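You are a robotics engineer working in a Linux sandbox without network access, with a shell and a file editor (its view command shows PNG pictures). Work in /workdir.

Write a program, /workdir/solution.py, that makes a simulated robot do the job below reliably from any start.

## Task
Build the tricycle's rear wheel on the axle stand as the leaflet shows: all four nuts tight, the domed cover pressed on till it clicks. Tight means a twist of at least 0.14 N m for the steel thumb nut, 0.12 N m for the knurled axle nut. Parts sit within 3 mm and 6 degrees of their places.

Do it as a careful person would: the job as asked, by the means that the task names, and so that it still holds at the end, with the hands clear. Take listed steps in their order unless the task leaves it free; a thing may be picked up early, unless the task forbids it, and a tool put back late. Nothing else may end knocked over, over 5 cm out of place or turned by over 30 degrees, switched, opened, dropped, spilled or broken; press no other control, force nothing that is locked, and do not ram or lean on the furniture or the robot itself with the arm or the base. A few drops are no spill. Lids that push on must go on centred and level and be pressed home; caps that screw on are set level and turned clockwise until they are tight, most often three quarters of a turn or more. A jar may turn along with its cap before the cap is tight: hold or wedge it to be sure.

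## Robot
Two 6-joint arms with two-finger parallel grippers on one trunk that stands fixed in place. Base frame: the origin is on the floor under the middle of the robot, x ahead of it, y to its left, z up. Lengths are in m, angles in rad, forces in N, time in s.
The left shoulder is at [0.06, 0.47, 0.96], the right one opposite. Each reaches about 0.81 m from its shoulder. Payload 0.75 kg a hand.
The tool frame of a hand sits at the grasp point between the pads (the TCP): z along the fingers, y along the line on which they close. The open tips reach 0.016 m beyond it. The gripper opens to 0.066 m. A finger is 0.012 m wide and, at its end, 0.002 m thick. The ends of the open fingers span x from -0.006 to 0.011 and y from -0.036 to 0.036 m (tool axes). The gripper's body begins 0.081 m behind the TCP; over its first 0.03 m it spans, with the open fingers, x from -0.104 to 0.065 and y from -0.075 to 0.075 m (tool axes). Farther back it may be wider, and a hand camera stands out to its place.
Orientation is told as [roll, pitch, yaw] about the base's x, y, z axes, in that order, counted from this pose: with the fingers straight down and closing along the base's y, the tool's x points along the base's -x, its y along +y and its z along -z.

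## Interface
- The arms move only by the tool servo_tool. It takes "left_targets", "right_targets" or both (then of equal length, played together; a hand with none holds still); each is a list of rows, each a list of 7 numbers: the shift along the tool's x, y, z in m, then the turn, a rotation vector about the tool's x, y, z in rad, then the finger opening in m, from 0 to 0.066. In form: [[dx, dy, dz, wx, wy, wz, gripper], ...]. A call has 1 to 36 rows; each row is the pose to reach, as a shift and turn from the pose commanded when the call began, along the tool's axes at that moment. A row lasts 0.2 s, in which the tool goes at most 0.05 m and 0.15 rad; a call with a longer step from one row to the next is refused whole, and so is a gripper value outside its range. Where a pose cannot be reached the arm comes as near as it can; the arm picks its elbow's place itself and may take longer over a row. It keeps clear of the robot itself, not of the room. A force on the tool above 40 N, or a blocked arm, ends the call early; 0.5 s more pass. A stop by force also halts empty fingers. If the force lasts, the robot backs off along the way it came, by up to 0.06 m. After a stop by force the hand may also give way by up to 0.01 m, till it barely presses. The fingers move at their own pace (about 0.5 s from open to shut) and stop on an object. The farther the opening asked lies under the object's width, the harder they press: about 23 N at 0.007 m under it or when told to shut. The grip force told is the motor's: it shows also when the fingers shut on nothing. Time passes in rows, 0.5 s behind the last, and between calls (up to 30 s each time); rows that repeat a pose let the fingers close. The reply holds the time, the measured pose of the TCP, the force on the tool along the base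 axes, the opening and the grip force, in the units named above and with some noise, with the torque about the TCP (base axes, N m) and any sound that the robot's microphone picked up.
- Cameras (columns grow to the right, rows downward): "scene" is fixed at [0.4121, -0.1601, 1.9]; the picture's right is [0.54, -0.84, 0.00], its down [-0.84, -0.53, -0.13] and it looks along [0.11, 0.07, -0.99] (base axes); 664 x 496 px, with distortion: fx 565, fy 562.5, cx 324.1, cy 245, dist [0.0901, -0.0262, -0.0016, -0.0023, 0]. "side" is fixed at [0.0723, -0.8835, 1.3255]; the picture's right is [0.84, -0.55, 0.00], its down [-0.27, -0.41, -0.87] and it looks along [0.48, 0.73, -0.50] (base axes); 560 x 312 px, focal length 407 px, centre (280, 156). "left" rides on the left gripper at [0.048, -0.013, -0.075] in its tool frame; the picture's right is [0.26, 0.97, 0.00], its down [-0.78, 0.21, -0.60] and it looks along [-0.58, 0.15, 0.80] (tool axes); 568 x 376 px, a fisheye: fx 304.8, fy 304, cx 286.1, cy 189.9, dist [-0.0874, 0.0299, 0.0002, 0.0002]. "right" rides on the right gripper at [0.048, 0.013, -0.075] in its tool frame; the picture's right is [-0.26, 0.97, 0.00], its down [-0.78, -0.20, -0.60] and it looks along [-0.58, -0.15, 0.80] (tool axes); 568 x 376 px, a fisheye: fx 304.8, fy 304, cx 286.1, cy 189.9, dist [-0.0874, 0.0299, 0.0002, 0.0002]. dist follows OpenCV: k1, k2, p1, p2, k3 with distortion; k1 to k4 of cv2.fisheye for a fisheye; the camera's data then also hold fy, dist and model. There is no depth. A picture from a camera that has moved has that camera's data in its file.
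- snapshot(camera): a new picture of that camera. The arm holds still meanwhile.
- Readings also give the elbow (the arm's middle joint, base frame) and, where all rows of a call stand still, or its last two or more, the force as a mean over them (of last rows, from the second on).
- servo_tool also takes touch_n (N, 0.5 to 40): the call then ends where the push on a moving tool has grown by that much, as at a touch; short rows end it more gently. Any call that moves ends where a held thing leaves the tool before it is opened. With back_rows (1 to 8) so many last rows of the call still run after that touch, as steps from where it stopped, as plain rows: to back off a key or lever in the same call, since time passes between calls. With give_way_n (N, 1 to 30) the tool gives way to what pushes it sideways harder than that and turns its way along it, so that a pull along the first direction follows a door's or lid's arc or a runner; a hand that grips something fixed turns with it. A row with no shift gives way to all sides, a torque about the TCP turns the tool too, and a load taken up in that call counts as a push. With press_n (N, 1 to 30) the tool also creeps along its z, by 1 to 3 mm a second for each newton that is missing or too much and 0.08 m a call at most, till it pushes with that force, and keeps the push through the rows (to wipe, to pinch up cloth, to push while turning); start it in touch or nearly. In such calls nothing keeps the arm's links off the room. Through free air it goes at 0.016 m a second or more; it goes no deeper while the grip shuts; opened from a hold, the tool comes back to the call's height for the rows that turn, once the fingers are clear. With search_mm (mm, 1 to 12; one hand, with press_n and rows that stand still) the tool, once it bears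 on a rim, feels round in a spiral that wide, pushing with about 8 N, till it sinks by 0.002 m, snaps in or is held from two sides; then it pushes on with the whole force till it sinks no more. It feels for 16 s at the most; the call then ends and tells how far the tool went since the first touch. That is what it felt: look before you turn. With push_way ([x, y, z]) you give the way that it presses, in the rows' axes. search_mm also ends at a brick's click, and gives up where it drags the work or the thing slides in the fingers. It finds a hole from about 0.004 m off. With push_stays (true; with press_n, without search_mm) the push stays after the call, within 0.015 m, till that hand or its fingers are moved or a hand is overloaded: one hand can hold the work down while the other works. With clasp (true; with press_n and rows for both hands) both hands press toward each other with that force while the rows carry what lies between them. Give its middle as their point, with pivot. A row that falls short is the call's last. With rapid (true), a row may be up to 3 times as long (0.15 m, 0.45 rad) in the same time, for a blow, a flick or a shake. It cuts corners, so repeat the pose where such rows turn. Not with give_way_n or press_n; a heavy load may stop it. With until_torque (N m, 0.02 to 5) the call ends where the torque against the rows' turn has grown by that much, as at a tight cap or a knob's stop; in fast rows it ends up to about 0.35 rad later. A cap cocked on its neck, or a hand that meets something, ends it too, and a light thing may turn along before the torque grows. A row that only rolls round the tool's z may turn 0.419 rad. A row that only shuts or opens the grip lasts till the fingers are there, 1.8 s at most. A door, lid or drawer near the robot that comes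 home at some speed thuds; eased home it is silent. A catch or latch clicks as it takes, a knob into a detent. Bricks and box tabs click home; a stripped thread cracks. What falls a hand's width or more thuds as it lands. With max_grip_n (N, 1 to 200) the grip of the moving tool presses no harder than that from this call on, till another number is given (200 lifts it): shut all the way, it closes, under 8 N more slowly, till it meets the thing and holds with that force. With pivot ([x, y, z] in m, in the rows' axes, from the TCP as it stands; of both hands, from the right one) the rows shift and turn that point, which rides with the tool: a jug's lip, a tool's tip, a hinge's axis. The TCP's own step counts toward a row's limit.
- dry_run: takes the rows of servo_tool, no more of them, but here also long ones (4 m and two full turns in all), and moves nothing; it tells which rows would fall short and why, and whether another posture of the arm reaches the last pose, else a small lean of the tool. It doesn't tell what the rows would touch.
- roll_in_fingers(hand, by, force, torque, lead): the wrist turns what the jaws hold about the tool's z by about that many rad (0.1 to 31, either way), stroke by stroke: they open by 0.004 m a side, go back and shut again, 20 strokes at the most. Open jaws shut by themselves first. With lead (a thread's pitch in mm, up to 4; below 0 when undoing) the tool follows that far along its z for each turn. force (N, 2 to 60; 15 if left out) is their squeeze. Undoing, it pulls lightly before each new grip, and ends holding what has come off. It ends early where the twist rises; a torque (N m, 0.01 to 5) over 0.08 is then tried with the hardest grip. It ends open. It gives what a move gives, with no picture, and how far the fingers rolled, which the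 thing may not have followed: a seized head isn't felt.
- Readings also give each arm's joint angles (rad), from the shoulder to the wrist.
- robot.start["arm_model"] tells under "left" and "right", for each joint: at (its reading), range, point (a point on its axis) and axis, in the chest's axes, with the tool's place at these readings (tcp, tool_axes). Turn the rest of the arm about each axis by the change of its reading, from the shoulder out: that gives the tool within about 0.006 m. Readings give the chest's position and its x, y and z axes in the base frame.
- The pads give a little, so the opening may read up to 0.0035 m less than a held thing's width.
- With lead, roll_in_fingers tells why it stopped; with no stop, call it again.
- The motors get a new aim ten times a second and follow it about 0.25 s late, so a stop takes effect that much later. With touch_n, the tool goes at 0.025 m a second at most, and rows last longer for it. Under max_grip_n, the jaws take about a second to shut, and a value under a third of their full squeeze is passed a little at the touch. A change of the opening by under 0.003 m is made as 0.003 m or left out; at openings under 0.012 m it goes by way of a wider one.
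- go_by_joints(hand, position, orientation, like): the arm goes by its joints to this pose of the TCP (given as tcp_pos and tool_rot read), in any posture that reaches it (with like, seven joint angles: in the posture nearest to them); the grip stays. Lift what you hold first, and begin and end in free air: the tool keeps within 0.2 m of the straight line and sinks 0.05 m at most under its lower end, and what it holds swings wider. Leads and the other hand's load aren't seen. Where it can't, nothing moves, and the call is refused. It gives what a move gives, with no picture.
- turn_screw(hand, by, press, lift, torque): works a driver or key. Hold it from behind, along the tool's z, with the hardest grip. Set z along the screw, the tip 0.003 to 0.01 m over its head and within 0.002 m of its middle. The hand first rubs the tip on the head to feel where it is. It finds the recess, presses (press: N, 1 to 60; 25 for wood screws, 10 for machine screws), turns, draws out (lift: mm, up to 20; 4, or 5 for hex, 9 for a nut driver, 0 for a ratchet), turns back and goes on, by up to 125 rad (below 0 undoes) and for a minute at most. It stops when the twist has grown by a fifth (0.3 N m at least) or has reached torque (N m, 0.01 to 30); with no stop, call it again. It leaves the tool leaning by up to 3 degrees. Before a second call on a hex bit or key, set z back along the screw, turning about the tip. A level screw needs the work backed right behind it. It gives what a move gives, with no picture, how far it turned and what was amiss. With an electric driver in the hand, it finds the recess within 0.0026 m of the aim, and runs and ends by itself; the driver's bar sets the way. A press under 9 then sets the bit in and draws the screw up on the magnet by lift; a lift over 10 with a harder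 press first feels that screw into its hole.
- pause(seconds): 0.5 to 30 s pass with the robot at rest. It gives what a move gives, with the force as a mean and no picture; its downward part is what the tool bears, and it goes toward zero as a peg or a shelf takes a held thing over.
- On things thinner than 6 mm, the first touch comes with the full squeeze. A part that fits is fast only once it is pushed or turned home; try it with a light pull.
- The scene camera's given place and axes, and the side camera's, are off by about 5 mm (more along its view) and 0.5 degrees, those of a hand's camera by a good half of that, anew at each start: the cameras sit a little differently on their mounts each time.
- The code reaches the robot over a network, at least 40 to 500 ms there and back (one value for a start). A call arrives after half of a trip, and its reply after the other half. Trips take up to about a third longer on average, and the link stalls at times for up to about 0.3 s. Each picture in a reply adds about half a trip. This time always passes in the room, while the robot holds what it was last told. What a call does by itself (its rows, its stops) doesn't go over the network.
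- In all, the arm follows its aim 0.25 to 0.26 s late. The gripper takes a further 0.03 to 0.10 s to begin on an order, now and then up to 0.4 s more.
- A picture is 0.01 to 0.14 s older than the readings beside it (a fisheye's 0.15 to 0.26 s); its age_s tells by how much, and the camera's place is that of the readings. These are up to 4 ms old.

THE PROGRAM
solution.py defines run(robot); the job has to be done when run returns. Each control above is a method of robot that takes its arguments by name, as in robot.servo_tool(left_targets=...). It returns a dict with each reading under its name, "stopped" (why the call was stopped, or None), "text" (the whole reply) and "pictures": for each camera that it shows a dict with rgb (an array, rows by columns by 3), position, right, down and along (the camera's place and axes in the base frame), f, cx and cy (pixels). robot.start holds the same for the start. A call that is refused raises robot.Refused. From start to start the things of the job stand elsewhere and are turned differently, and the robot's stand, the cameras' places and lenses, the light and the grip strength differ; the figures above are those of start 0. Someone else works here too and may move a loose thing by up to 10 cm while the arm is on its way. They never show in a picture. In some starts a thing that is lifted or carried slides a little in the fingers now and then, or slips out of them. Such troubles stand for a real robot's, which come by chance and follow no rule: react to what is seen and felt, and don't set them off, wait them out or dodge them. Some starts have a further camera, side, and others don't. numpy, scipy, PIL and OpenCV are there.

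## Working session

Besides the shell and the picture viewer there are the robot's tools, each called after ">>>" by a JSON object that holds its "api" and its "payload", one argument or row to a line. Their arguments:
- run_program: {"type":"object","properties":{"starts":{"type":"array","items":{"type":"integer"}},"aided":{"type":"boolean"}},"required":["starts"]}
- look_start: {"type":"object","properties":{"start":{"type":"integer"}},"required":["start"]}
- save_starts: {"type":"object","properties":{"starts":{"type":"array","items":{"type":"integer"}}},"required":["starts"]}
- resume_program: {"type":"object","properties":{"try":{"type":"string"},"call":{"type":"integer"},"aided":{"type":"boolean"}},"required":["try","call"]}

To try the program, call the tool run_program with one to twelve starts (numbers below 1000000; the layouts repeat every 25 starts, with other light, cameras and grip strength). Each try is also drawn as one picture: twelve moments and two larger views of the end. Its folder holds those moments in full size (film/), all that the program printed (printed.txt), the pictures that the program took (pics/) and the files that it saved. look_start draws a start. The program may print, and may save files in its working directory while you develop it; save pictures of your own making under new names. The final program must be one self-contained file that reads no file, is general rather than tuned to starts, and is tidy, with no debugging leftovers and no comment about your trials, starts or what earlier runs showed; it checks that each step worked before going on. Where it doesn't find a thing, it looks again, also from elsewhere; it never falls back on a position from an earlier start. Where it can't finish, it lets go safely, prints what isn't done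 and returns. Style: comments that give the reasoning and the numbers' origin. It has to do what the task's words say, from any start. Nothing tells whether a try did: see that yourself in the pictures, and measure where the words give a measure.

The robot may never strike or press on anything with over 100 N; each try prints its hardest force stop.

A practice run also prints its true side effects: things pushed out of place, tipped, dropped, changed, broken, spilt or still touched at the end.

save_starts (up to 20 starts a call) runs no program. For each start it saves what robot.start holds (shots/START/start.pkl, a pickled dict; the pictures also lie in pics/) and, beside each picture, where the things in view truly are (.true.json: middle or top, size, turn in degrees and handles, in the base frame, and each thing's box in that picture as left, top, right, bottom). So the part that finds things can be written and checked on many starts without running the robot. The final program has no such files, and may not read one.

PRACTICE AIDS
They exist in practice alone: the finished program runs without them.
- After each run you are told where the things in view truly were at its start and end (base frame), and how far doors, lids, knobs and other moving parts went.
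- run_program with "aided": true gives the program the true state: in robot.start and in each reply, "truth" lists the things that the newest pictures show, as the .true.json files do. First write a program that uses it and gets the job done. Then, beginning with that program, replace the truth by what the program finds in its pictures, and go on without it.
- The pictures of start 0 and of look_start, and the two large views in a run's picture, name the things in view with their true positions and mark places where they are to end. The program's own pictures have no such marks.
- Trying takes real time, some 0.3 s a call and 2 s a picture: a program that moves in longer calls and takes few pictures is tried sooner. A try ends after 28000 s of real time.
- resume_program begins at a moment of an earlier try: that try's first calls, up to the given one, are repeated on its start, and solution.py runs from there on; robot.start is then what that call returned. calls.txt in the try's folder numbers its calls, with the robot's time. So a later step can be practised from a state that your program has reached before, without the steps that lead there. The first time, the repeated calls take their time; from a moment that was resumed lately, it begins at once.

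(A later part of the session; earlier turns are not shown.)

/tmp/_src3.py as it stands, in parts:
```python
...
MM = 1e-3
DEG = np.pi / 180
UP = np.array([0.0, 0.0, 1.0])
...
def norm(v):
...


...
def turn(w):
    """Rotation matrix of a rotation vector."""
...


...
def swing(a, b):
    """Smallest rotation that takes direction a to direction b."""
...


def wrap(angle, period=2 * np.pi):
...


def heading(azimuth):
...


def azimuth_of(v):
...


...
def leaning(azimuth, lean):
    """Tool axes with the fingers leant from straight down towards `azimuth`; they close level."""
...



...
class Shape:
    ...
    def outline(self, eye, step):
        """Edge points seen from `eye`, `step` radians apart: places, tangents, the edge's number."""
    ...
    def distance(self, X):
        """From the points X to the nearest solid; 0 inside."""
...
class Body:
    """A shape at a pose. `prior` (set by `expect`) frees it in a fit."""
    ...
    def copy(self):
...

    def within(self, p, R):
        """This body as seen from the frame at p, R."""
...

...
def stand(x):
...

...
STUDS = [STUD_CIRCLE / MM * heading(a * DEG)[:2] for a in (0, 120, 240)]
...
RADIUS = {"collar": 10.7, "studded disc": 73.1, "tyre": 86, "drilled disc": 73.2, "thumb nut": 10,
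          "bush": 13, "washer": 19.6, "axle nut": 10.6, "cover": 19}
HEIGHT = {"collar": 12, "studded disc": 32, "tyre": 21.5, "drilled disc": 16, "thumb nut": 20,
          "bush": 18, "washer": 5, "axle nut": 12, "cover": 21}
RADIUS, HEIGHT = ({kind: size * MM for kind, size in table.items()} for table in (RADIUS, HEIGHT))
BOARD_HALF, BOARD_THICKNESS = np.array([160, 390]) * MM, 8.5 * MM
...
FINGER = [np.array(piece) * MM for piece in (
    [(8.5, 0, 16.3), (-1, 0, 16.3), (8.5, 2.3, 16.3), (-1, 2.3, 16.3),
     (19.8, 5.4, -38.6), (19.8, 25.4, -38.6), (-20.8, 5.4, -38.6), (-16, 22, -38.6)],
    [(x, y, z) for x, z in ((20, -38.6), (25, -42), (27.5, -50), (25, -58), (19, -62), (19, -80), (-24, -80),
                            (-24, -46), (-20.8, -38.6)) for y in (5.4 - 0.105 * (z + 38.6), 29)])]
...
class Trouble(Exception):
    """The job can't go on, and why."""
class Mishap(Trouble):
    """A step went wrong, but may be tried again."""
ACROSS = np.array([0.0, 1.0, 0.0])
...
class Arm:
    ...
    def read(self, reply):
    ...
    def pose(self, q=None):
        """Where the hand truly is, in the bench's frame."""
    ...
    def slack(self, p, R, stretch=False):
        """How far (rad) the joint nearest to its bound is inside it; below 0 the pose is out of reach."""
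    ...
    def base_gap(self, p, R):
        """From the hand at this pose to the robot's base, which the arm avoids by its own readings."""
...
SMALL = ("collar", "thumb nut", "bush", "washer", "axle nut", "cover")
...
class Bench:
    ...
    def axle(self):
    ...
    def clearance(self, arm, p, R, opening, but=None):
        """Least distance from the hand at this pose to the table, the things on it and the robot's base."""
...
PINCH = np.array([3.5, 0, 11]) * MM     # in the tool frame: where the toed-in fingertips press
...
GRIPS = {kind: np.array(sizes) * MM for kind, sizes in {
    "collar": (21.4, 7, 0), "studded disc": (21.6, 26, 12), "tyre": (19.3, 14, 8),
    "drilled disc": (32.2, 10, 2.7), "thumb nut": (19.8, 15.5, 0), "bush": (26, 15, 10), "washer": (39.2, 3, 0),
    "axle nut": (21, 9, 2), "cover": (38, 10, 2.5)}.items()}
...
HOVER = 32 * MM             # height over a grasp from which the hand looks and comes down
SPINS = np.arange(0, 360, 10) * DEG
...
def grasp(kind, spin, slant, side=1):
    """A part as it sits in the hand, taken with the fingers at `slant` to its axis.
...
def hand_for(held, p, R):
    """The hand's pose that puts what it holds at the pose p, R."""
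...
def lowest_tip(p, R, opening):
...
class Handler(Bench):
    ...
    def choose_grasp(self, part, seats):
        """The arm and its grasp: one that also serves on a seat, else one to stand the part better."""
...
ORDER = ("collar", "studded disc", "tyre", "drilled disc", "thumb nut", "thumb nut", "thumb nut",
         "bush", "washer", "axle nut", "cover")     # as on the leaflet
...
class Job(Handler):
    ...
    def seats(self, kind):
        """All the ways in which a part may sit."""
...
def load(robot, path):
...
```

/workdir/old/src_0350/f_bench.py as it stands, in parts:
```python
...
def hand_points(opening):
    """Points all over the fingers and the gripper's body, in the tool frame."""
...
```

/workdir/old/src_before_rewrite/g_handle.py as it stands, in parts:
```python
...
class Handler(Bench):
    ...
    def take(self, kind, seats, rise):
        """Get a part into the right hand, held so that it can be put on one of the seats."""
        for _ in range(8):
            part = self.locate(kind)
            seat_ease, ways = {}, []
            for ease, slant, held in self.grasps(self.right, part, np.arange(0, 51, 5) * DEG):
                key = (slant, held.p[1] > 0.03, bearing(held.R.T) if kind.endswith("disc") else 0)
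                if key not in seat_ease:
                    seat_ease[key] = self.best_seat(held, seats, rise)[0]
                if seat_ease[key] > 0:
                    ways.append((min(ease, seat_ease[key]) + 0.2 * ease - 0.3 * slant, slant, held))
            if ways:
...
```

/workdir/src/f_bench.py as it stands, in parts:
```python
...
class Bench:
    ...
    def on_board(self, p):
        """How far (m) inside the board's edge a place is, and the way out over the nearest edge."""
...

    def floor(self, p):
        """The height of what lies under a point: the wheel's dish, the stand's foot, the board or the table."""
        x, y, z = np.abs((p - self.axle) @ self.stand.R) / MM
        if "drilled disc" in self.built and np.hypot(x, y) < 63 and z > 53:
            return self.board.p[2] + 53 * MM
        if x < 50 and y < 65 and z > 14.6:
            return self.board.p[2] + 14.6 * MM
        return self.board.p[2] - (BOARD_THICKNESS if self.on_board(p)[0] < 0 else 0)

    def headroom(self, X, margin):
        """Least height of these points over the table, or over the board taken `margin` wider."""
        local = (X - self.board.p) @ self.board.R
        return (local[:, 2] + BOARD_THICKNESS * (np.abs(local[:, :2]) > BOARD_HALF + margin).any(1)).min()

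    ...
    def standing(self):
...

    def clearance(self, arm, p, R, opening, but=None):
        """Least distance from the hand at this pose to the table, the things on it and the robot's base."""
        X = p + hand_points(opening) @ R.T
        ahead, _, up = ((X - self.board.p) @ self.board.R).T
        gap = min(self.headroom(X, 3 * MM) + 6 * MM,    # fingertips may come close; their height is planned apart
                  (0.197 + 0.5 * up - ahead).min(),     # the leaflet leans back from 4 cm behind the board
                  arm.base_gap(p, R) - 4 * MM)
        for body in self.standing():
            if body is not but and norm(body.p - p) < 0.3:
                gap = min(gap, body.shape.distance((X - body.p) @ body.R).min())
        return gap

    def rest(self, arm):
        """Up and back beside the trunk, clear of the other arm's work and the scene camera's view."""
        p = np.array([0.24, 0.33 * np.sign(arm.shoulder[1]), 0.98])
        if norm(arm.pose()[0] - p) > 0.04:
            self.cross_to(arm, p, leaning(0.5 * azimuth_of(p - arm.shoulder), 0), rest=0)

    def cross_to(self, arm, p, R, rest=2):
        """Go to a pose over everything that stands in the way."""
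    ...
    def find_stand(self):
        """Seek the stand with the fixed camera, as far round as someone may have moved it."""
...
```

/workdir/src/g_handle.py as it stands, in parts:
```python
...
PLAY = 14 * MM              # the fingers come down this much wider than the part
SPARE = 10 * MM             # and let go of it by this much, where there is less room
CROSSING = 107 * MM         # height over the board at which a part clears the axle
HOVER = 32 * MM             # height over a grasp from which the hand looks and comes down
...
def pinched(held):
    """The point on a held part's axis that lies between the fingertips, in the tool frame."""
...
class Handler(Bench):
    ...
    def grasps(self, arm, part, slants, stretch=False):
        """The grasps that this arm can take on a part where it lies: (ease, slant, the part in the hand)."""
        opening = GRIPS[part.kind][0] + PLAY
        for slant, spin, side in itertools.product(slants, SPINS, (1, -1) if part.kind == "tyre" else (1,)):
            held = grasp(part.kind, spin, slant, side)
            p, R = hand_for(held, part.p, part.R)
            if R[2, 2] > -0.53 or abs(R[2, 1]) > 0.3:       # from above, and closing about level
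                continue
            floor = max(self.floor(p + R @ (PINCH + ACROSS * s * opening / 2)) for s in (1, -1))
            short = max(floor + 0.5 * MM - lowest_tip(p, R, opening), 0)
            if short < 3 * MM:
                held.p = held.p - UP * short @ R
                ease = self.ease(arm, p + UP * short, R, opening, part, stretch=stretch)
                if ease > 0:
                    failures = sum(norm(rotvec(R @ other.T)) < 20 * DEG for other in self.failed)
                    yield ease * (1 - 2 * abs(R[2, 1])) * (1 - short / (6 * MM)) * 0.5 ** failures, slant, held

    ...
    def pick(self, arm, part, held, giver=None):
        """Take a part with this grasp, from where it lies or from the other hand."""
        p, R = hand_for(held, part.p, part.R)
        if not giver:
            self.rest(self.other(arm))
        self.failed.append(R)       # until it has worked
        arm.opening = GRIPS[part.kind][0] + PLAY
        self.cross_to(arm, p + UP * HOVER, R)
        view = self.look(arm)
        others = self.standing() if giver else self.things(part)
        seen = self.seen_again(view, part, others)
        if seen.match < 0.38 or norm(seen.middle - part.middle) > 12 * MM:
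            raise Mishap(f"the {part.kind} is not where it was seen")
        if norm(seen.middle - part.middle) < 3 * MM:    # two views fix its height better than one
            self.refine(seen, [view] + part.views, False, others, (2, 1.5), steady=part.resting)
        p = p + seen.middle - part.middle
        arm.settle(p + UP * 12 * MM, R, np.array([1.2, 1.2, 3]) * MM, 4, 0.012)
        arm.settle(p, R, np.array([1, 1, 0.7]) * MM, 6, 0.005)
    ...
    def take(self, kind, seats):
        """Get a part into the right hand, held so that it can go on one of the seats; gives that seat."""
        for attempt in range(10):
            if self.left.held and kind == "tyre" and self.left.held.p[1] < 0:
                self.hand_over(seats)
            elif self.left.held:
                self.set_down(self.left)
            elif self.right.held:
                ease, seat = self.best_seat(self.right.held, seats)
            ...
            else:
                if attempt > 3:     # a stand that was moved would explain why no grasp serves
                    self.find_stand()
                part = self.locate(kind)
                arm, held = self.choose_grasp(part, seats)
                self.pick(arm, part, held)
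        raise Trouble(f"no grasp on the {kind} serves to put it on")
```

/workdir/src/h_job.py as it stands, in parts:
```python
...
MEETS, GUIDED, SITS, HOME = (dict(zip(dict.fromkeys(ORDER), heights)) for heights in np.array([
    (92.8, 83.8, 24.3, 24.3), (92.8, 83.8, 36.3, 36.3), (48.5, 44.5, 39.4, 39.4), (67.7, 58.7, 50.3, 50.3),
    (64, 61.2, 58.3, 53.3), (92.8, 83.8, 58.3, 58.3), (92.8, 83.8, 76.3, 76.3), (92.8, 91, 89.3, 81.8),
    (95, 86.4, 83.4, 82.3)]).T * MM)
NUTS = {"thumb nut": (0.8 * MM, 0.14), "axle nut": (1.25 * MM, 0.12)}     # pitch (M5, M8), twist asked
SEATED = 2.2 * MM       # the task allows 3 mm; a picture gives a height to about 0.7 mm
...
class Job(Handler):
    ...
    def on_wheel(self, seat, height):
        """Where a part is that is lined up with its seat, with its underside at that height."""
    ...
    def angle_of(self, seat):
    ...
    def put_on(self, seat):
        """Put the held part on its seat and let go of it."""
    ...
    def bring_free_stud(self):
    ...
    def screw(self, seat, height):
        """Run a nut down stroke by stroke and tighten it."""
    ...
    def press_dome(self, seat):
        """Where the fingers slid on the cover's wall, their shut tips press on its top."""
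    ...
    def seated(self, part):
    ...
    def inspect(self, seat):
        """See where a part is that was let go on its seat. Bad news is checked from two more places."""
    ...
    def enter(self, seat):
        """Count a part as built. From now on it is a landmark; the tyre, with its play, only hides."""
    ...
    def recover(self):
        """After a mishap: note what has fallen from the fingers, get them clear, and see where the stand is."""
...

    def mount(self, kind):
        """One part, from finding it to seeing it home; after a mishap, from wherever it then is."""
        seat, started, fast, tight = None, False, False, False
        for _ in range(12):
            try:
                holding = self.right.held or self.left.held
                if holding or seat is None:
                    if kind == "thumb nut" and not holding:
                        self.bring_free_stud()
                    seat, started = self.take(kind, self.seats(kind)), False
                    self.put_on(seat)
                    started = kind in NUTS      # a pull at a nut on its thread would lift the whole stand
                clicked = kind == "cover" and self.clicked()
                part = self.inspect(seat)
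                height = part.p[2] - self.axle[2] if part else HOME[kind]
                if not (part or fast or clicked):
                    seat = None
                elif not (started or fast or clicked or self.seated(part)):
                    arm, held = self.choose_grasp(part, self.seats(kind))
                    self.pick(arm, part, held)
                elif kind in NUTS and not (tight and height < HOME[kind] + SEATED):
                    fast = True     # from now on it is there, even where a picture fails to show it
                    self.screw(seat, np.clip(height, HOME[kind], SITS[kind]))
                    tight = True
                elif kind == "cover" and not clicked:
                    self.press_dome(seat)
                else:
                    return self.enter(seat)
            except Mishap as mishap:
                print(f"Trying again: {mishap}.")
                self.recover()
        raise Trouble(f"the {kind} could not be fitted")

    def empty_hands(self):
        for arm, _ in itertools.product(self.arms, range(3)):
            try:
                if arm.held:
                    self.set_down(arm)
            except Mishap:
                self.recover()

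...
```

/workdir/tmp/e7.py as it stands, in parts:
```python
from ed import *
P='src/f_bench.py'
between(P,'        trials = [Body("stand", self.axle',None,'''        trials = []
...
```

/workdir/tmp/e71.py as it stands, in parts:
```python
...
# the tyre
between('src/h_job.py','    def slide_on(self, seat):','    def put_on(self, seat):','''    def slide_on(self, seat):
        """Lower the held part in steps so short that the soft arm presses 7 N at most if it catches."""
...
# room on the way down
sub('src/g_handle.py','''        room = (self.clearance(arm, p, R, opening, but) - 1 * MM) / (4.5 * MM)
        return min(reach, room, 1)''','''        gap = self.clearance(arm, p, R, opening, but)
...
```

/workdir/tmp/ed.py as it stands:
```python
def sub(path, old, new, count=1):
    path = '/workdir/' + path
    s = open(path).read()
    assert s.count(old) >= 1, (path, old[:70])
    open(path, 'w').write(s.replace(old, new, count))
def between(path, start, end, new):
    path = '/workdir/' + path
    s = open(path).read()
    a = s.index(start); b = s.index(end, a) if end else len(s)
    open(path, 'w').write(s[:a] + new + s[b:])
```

View /workdir/tmp/p1.png

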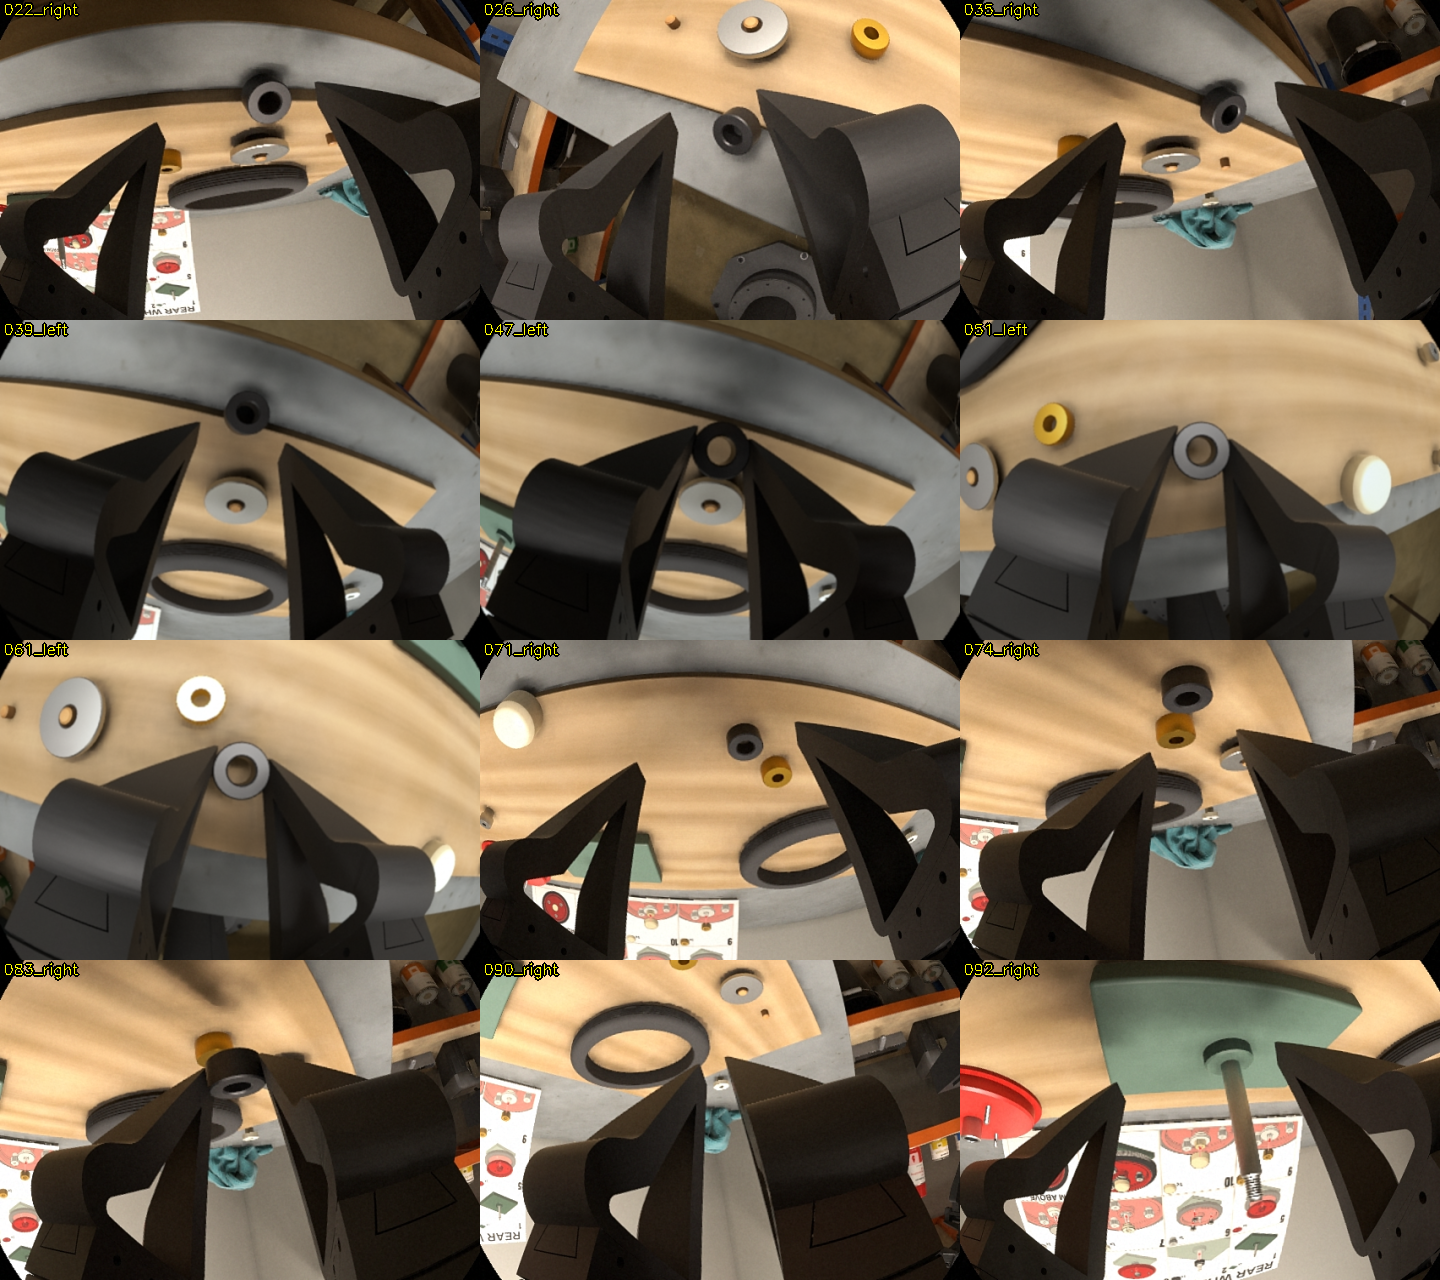

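View /workdir/tmp/p.png

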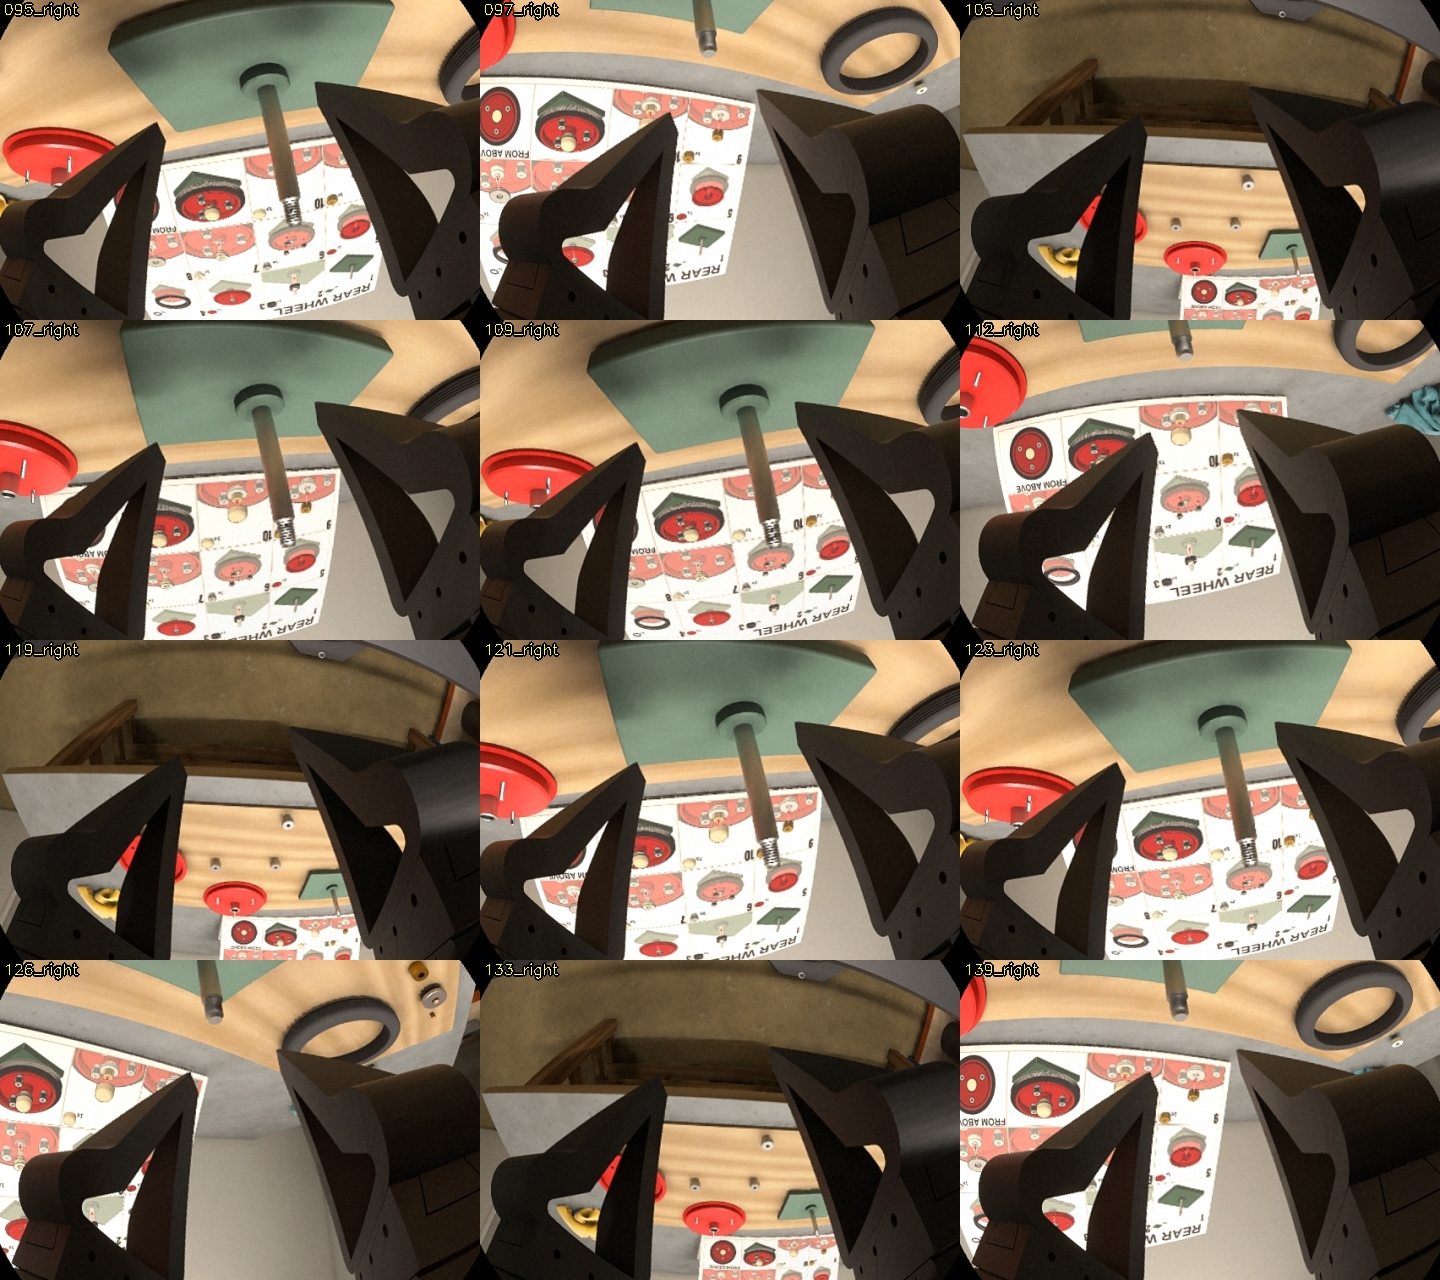

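```bash
cd /workdir; python3 tmp/mont.py 43/208 514 521 530 532 534 536 552 561 563 565 573 581; cat > tmp/dish.py <<'EOF'
import sys; sys.path.insert(0,'/workdir/dev')
from lib3 import *
import lib3; lib3.save=lambda *a:0
def poses(b,kind,rng,n):
    out=[]
    while len(out)<n:
        r=np.sqrt(rng.uniform(16**2,63**2))*MM; a=rng.uniform(0,2*np.pi); u=rng.uniform()
        axis=UP if u<0.5 or kind in('washer','cover') else heading(rng.uniform(0,2*np.pi)) if u<0.9 else -UP
        z=53*MM+(HEIGHT[kind]/2 if abs(axis[2])>0.5 else RADIUS[kind])
        body=Body(kind,b.axle+r*heading(a)+UP*z-axis*HEIGHT[kind]/2,swing(UP,axis))
        X=body.p+body.shape.outline(UP,2*MM)[0]@body.R.T; X=np.vstack([X,body.middle+(X-body.middle)*0.6,body.middle+(X-body.middle)*0.3]); X=X[X[:,2]>b.axle[2]+53.5*MM]
        if min(m.shape.distance((X-m.p)@m.R).min() for m in (b.stand,b.wheel))>0 and np.hypot(*(X-b.axle)[:,:2].T).max()<63*MM and min(np.hypot(*(X-b.axle-b.wheel.R@np.r_[s*MM,0])[:,:2].T).min() for s in STUDS)>2.5*MM: out.append(body)
    return out
if __name__=='__main__':
  for run in sys.argv[1:]:
    for n in (4,6,7,8,9,10):
        b=load(None,'/workdir/runs/%s/state_%02d.pkl'%(run,n)); kind=ORDER[n]; b.failed=[]; base=[x for x in b.loose if x.kind!=kind]; res=[]; t=time.time()
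        for body in poses(b,kind,np.random.default_rng(n),16):
            b.loose=base+[body]
            try: b.choose_grasp(body,b.seats(kind)); res.append('U' if body.tilt<1 else 'L' if body.tilt<2 else 'I')
            except Mishap: res.append('u' if body.tilt<1 else 'l' if body.tilt<2 else 'i')
        print(run[-3:],'%.2f'%b.axle[0],kind,''.join(res),sum(r.isupper() for r in res),'%.0fs'%(time.time()-t),flush=True)
EOF
export OMP_NUM_THREADS=1 OPENBLAS_NUM_THREADS=1; (timeout 280 python3 tmp/dish.py 042_start137 > /tmp/a.txt 2>&1 &); timeout 280 python3 tmp/dish.py 042_start133; cat /tmp/a.txt
```

```text
133 0.59 thumb nut iUiLUlUiiLllUUUU 9 8sTraceback (most recent call last):
  File "/workdir/tmp/dish.py", line 20, in <module>
    try: b.choose_grasp(body,b.seats(kind)); res.append('U' if body.tilt<1 else 'L' if body.tilt<2 else 'I')
         ~~~~~~~~~~~~~~^^^^^^^^^^^^^^^^^^^^
  File "/tmp/_src3.py", line 1679, in choose_grasp
    seat_ease[key] = self.best_seat(held, seats)[0]
                     ~~~~~~~~~~~~~~^^^^^^^^^^^^^
  File "/tmp/_src3.py", line 1469, in best_seat
    return max(((ease(seat), seat) for seat in seats), key=lambda way: way[0])
ValueError: max() iterable argument is empty
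```

View /workdir/tmp/p.png

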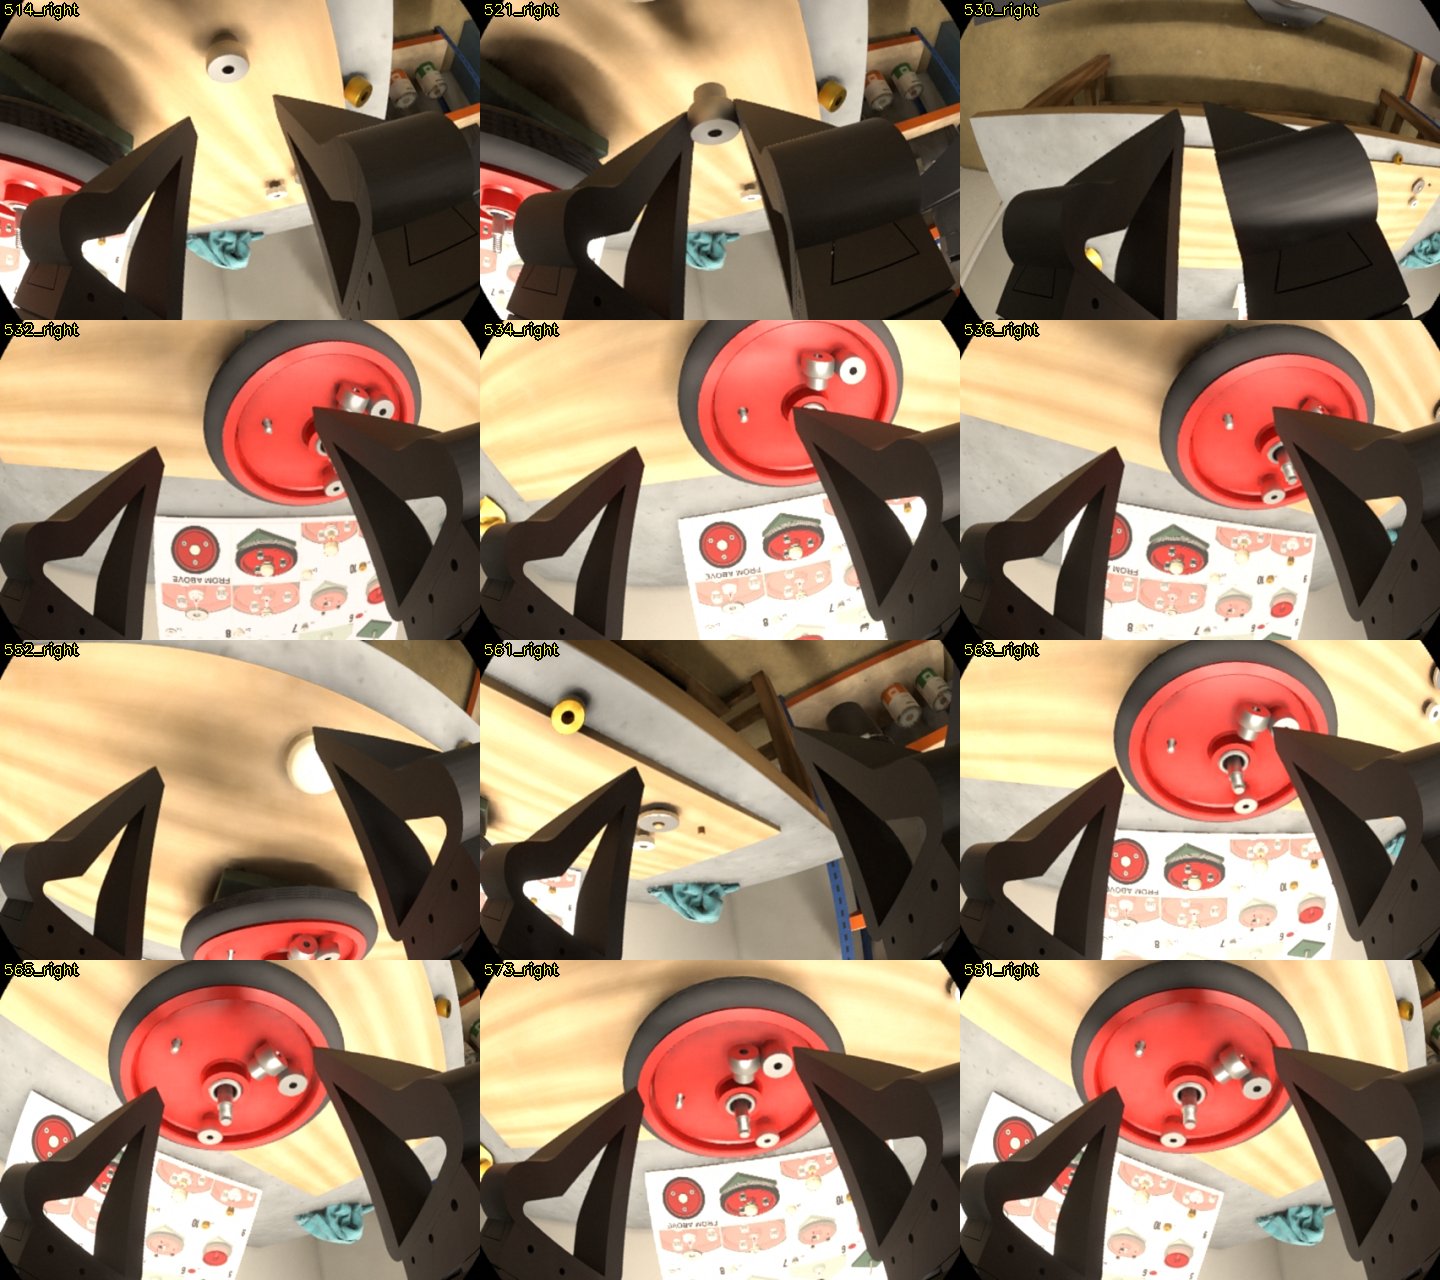

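```bash
cd /workdir; cat > tmp/dish2.py <<'EOF'
import sys; sys.path.insert(0,'/workdir/tmp')
from dish import *
def any_grasp(b,part,play,up,ends,need=1.0,ymax=0.3):
    kind=part.kind; width=HEIGHT[kind] if ends else GRIPS[kind][0]; opening=width+play
    for arm in (b.right,b.left):
        for slant,spin in itertools.product(np.arange(-170,181,10)*DEG,SPINS[:1] if ends else SPINS):
            if ends:
                R=leaning(azimuth_of(part.axis)-np.pi/2+np.pi*(abs(slant)>np.pi/2),wrap(slant,np.pi)); p=part.middle-R@PINCH
            else:
                p,R=hand_for(grasp(kind,spin,slant),part.p,part.R)
            if R[2,2]>-0.53 or abs(R[2,1])>ymax: continue
            short=max(b.axle[2]+53.5*MM-lowest_tip(p,R,opening),0)
            if short>3*MM: continue
            p=p+UP*max(short,up)
            if min(arm.slack(p,R,True),arm.slack(p+UP*HOVER,R,True))>0.015 and b.clearance(arm,p,R,opening,part)>need*MM: return True
    return False
def spun(b,part,by):
    c=copy.copy(b); c.wheel=b.wheel.copy(); T=turn(UP*by); c.wheel.R=T@b.wheel.R
    q=Body(part.kind,b.axle+T@(part.p-b.axle),T@part.R); c.loose=[x for x in b.loose if x is not part]+[q]; return c,q
for run in sys.argv[1:]:
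    for n in (4,6,7,8,9,10):
        b=load(None,'/workdir/runs/%s/state_%02d.pkl'%(run,n)); kind=ORDER[n]; b.failed=[]; base=[x for x in b.loose if x.kind!=kind]; res=[]; t=time.time()
        for body in poses(b,kind,np.random.default_rng(n),20):
            b.loose=base+[body]; lying=1<body.tilt<2
            hi=3*MM if kind not in('washer',) else 0
            if any_grasp(b,body,14*MM,0,0): r='0'
            elif any_grasp(b,body,8*MM,0,0): r='8'
            elif any_grasp(b,body,5*MM,0,0): r='5'
            elif any_grasp(b,body,5*MM,hi,0): r='h'
            elif any(any_grasp(*spun(b,body,a*DEG),5*MM,hi,0) for a in (60,-60,120,-120,180)): r='w'
            elif lying and any_grasp(b,body,5*MM,0,1): r='e'
            elif any_grasp(b,body,2*MM,hi,0,0.3): r='t'
            else: r='-'
            res.append(r+'ULI'[int(body.tilt+0.1)//1 if body.tilt<2 else 2].lower())
        print(run[-3:],'%.2f'%b.axle[0],kind,' '.join(res),'%.0fs'%(time.time()-t),flush=True)
EOF
export OMP_NUM_THREADS=1 OPENBLAS_NUM_THREADS=1; (timeout 200 python3 tmp/dish2.py 042_start137 > /tmp/a.txt 2>&1 &); timeout 200 python3 tmp/dish2.py 042_start133; sleep 5; cat /tmp/a.txt
```

```text
133 0.59 thumb nut ti 0u ti 0l 0u wl 0u ti ti 0l -l hl 0u 0u 0u 0u 0u wl 0l 0u 7s
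133 0.59 thumb nut 0u 5l 0u 0u wu 5l 0u 0u 0u -i el 0u hu 0u -l 0u hl 0u 0u 5l 6s
133 0.59 bush 5u 0u 8l 0u 0l -i -i 0u tl 0u 0u -l wl wl 5l wl 5l 0u 8l wl 6s
133 0.59 washer tu -u -u tu tu -u tu -u -u tu tu tu -u -u -u -u tu tu tu tu 34s
133 0.59 axle nut wl 0l wu tl tl 5u el hl -l -l 0u hl 0u 0u 5l 0u -l -i wl 0u 9s
133 0.59 cover 0u 5u wu 0u wu wu 0u 0u wu 0u 5u 8u 0u wu hu wu 8u wu 5u wu 11s
137 0.54 thumb nut 0u hi 0l 0l 0l 0u hi hi -l hl 0u hi 0u 0l 0l 0u 0u 0l hi 0u 4s
137 0.54 thumb nut 0u 8l 0u 0u 0u 8l 0u 0u 0u hl 0u 0u hi 0u tl 0u 0l 0u 0u 8l 3s
137 0.54 bush 0u 0u 0u 0l ti ti 0u hl 0u 0u 0u 0u 8l 0l hl 0u 0l 0u 0l hl 3s
137 0.54 washer tu tu tu tu tu tu tu tu tu tu tu tu tu tu -u tu tu tu tu tu 48s
137 0.54 axle nut 0l tu 0l -l 0u -l tl hl tl el 0u 0u -i 0u 5l tu hl 0u -l ti 14s
137 0.54 cover 0u 0u 0u 0u 8u 5u 0u 0u 0u 8u 0u 0u 0u 0u 0u 0u 8u 0u 8u 0u 3s
```

```bash
cd /workdir; python3 - <<'EOF'
import glob,re
for f in sorted(glob.glob('runs/*/out.txt')):
    L=open(f).read().split('\n'); last=''
    for i,l in enumerate(L):
        if re.match(r' \[\d+\] (pick|put on|set down|screw)',l): last=l.strip()[:70]
        if l.startswith('!') and 'left the tool' in l:
            nxt=next((x.strip()[:80] for x in L[i:] if re.match(r' \[\d+\] pick',x)),'')
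            print(f[5:-8],re.search(r'row \d+',l)[0],'|',last,'|',nxt)
EOF
ls -d runs/03[5-9]* runs/04* | wc -l; for s in 201 209; do grep -c . runs/043_start$s/calls.txt; ls runs/043_start$s/pics | grep scene.png | tr '\n' ' '; done
```

```text
031_start0 row 15 | [244] screw | 
037_start52 row 6 | [289] pick thumb nut right at [ -98.2 -189.4    0. ] tilt 0 slant 30 a | [309] pick thumb nut right at [-105.2 -190.    -0. ] tilt 0 slant 30 az 70 seat 
037_start52 row 6 | [309] pick thumb nut right at [-105.2 -190.    -0. ] tilt 0 slant 30 a | [324] pick thumb nut right at [-106.7 -192.5   -0. ] tilt 0 slant 30 az 70 seat 
037_start54 row 2 | [721] pick axle nut right at [-230.9  142.4   -3.7] tilt 10 slant 0 az | 
037_start57 row 12 | [711] screw | [808] pick cover right at [-125.   119.3   -0.3] tilt 0 slant 30 az 50 seat ease
039_start64 row 5 | [173] put on tyre ease 0.64 | 
041_start104 row 6 | [73] pick studded disc right at [  64.6 -220.1    0.9] tilt 1 slant 0  | [86] pick studded disc right at [  60.8 -220.7    1. ] tilt 1 slant 0 az 16 seat
041_start104 row 6 | [711] pick axle nut right at [-1.6  0.4 92.5] tilt 2 slant 0 az 4 seat | [801] pick cover right at [  43.2 -355.4   -0.2] tilt 0 slant 0 az -20 seat ease
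041_start109 row 7 | [632] pick washer right at [-142.    98.    -0.3] tilt 0 slant 35 az 7 | [650] pick washer right at [-141.4   96.7   -0.5] tilt 0 slant 35 az 20 seat eas
042_start140 row 7 | [112] pick tyre left at [ -4.4 242.6  -0.3] tilt 0 slant 30 az 0 seat  | [127] pick tyre left at [ -4.2 246.7  -0.3] tilt 0 slant 30 az -20 seat ease 0.2
042_start140 row 9 | [394] put on thumb nut ease 0.85 angle 50 | [413] pick thumb nut right at [ -25.9 -140.8    0. ] tilt 0 slant 20 az 50 seat 
042_start141 row 7 | [141] pick drilled disc right at [-125.2 -402.4   -1.2] tilt 6 slant 3 | [156] pick drilled disc right at [-125.4 -403.    -0.9] tilt 6 slant 40 az -117 
042_start141 row 14 | [621] set down left | [632] pick washer right at [-141.9   82.    -0.3] tilt 0 slant 30 az 60 seat eas
042_start147 row 6 | [458] put on thumb nut ease 0.66 angle 50 | [475] pick thumb nut right at [ -46.2 -165.7    9.8] tilt 89 slant 110 az 19 sea
64
743
000_scene.png 004_scene.png 808
000_scene.png 004_scene.png 
```

```bash
cd /workdir/tmp; cat > e73.py <<'EOF'
from ed import *
between('src/f_bench.py','    def floor(self, p):','    def headroom(self, X, margin):','''    def ledge(self, X):
        """Height over the board of the wheel's dish or the stand's foot, where one lies under a point; else 0."""
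        x, y, z = np.abs((X - self.axle) @ self.stand.R).T / MM
        in_dish = ("drilled disc" in self.built) & (np.hypot(x, y) < 63) & (z > 53)
        return np.select([in_dish, (x < 50) & (y < 65) & (z > 14.6)], [53 * MM, 14.6 * MM], 0)

    def floor(self, p):
        """The height of what lies under a point: the wheel's dish, the stand's foot, the board or the table."""
        return self.board.p[2] + (float(self.ledge(p)) or -BOARD_THICKNESS * (self.on_board(p)[0] < 0))

''')
between('src/f_bench.py','    def clearance(self, arm, p, R, opening, but=None):','    def rest(self, arm):','''    def gap(self, X, but):
        """From these points to the nearest thing. Fingertips may come close to a floor; that is planned apart."""
        ledge = self.ledge(X)
        X = np.c_[X[:, :2], np.maximum(X[:, 2], (self.board.p[2] + ledge + 6 * MM) * (ledge > 0))]
        return min((body.shape.distance((X - body.p) @ body.R).min() for body in self.standing()
                    if body is not but and norm(body.p - X[0]) < 0.3), default=np.inf)

    def clearance(self, arm, p, R, opening, but=None):
        """Least distance from the hand at this pose to the table, the things on it and the robot's base."""
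        X = p + hand_points(opening) @ R.T
        ahead, _, up = ((X - self.board.p) @ self.board.R).T
        return min(self.gap(X, but), self.headroom(X, 3 * MM) + 6 * MM, arm.base_gap(p, R) - 4 * MM,
                   (0.197 + 0.5 * up - ahead).min())    # the leaflet leans back from 4 cm behind the board

''')
sub('src/g_handle.py','''CROSSING = 107''','''SNUG = 6 * MM               # this much is the least that they can be aimed within
CROSSING = 107''')
sub('src/g_handle.py','''        return max(((ease(seat), seat) for seat in seats), key=lambda way: way[0])
''','''        return max(((ease(seat), seat) for seat in seats), key=lambda way: way[0], default=(0, None))

    def squeeze(self, arm, p, R, part):
        """For a part that has fallen close beside something: (ease, the hand's shift across).

        The fingers open less and may come down off centre. Only their thin tips have to fit in: the
        wedge behind those pushes the part aside. A pinch up to 3 mm too high still holds.
        """
        opening = GRIPS[part.kind][0] + SNUG
        tips = np.vstack([(FINGER[0][:4] + ACROSS * opening / 2) * (1, side, 1) for side in (1, -1)]) @ R.T
        for wedged, aside in itertools.product(np.arange(0, 13, 3) * MM, np.array([0, 0.5, -0.5]) * SNUG):
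            place = p + R[:, 1] * aside
            if self.gap(place + tips + UP * min(wedged, 3 * MM), part) > 0.5 * MM:
                ease = self.ease(arm, place + UP * wedged, R, opening, part, stretch=True)
                if ease > 0:
                    return (0.5 + 0.2 * ease) * (1 - (wedged + abs(aside)) / (18 * MM)), aside
        return 0, 0
''')
sub('src/g_handle.py','''                if ease > 0:
                    failures =''','''                if ease <= 0 and stretch and part.kind in SMALL and arm.slack(p, R, stretch) > 0.015:
                    ease, aside = self.squeeze(arm, p + UP * short, R, part)
                    held.p = held.p - ACROSS * aside
                if ease > 0:
                    failures =''')
sub('src/g_handle.py','''        arm.opening = GRIPS[part.kind][0] + PLAY
        self.cross_to(arm, p + UP * HOVER, R)''','''        arm.opening = GRIPS[part.kind][0] + PLAY
        if part.kind in SMALL and self.clearance(arm, p, R, arm.opening, part) < 1 * MM:
            arm.opening = GRIPS[part.kind][0] + SNUG
        self.cross_to(arm, p + UP * HOVER, R)''')
sub('src/g_handle.py','''        for attempt in range(10):
            if self.left.held and kind''','''        for _ in range(8):
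            if self.left.held and kind''')
sub('src/g_handle.py','''                if attempt > 3:     # a stand that was moved would explain why no grasp serves
                    self.find_stand()
''','')
sub('src/g_handle.py','''        raise Trouble(f"no grasp on the {kind} serves to put it on")''','''        self.find_stand()       # it may have been moved
        raise Mishap(f"no grasp on the {kind} serves to put it on")''')
between('src/h_job.py','    def mount(self, kind):','    def empty_hands(self):','''    def mount(self, kind):
        """One part, from finding it to seeing it home; after a mishap, from wherever it then is."""
        seat, placed, fast, tight, misses = None, False, False, False, 0
        for _ in range(12):
            try:
                holding = self.right.held or self.left.held
                if holding or seat is None:
                    seat, placed, misses = None, False, 0
                    if kind == "thumb nut" and not (holding and self.seats(kind)):
                        self.empty_hands()
                        self.bring_free_stud()
                    seat = self.take(kind, self.seats(kind))
                    self.put_on(seat)
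                    placed = True
                clicked = kind == "cover" and self.clicked()
                started = placed and kind in NUTS       # a pull at a nut on its thread would lift the whole stand
                part = self.inspect(seat)
                height = part.p[2] - self.axle[2] if part else HOME[kind]
                if not (fast or clicked or part and misses < 3):    # three vain grasps: what showed was not the part
                    seat = None
                elif not (started or fast or clicked or self.seated(part)):
                    misses += 1
                    arm, held = self.choose_grasp(part, self.seats(kind))
                    self.pick(arm, part, held)
                elif kind in NUTS and not (tight and height < HOME[kind] + SEATED):
                    fast = True     # from now on it is there, even where a picture fails to show it
                    self.screw(seat, np.clip(height, HOME[kind], SITS[kind]))
                    tight = True
                elif kind == "cover" and not clicked:
                    self.press_dome(seat)
                else:
                    return self.enter(seat)
            except Mishap as mishap:
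                print(f"Trying again: {mishap}.")
                away = norm((self.right.pose()[0] - self.on_wheel(seat, 0).p)[:2]) - RADIUS[kind] if seat else 0
                if away > 0.03 and not (placed or fast):    # lost or put down on the way, so it is sought there
                    seat = None
                self.recover()
        raise Trouble(f"the {kind} could not be fitted")

''')
EOF
python3 e73.py; cd ..; awk 'length>120' src/*.py; cat > tmp/dish3.py <<'EOF'
import sys; sys.path.insert(0,'/workdir/tmp')
from dish import *
for run in sys.argv[1:]:
    for n in (4,6,7,8,9,10):
        b=load(None,'/workdir/runs/%s/state_%02d.pkl'%(run,n)); kind=ORDER[n]; b.failed=[]; base=[x for x in b.loose if x.kind!=kind]; res=[]; t=time.time()
        for body in poses(b,kind,np.random.default_rng(n),12):
            b.loose=base+[body]
            try:
                arm,held=b.choose_grasp(body,b.seats(kind)); p,R=hand_for(held,body.p,body.R); w=GRIPS[kind][0]
                r='0' if b.clearance(arm,p,R,w+PLAY,body)>1*MM else 'n' if b.clearance(arm,p,R,w+SNUG,body)>1*MM else 'h' if b.clearance(arm,p+UP*3*MM,R,w+SNUG,body)>1*MM else 'W'
                r+='*'*(abs(pinched(held)[1])>2*MM)
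            except Mishap: r='-(%.0f)'%(b.angle_of(body.within(b.wheel.p,b.wheel.R))/DEG)
            res.append(r+'uli'[int(body.tilt+0.1)//1 if body.tilt<2 else 2])
        print(run[-3:],'%.2f'%b.axle[0],kind,' '.join(res),'%.0fs'%(time.time()-t),flush=True)
EOF
export OMP_NUM_THREADS=1 OPENBLAS_NUM_THREADS=1; (timeout 240 python3 tmp/dish3.py 042_start143 > /tmp/a.txt 2>&1 &); timeout 240 python3 tmp/dish3.py 042_start133; sleep 5; cat /tmp/a.txt
```

```text
Traceback (most recent call last):
  File "/workdir/tmp/dish3.py", line 11, in <module>
    r+='*'*(abs(pinched(held)[1])>2*MM)
       ~~~^^~~~~~~~~~~~~~~~~~~~~~~~~~~~
TypeError: can't multiply sequence by non-int of type 'numpy.bool'
Traceback (most recent call last):
  File "/workdir/tmp/dish3.py", line 11, in <module>
    r+='*'*(abs(pinched(held)[1])>2*MM)
       ~~~^^~~~~~~~~~~~~~~~~~~~~~~~~~~~
TypeError: can't multiply sequence by non-int of type 'numpy.bool'
```

```bash
cd /workdir; sed -i "s/r+='\*'\*(abs/r+='*'*int(abs/" tmp/dish3.py; export OMP_NUM_THREADS=1 OPENBLAS_NUM_THREADS=1; (timeout 240 python3 tmp/dish3.py 042_start143 > /tmp/a.txt 2>&1 &); timeout 240 python3 tmp/dish3.py 042_start133; sleep 5; cat /tmp/a.txt
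```

```text
133 0.59 thumb nut 0i 0u 0i 0l 0u -(122)l 0u hi 0i 0l W*l Wl 24s
133 0.59 thumb nut 0u nl 0u 0u Wu nl 0u 0u 0u h*i h*l 0u 45s
133 0.59 bush nu 0u nl 0u 0l -(57)i -(-94)i 0u Wl 0u 0u -(9)l 25s
133 0.59 washer hu -(176)u W*u h*u 0u Wu hu W*u -(178)u nu h*u nu 113s
143 0.54 thumb nut 0u 0i 0l nl 0u 0i 0l W*l 0u 0u 0i 0u 36s
143 0.54 thumb nut 0u nl 0u 0u 0u nl 0u 0u 0u n*l 0u 0u 103s
143 0.54 bush 0u 0u nl 0u 0u 0l 0i n*i 0u Wl 0u 0u 80s
```

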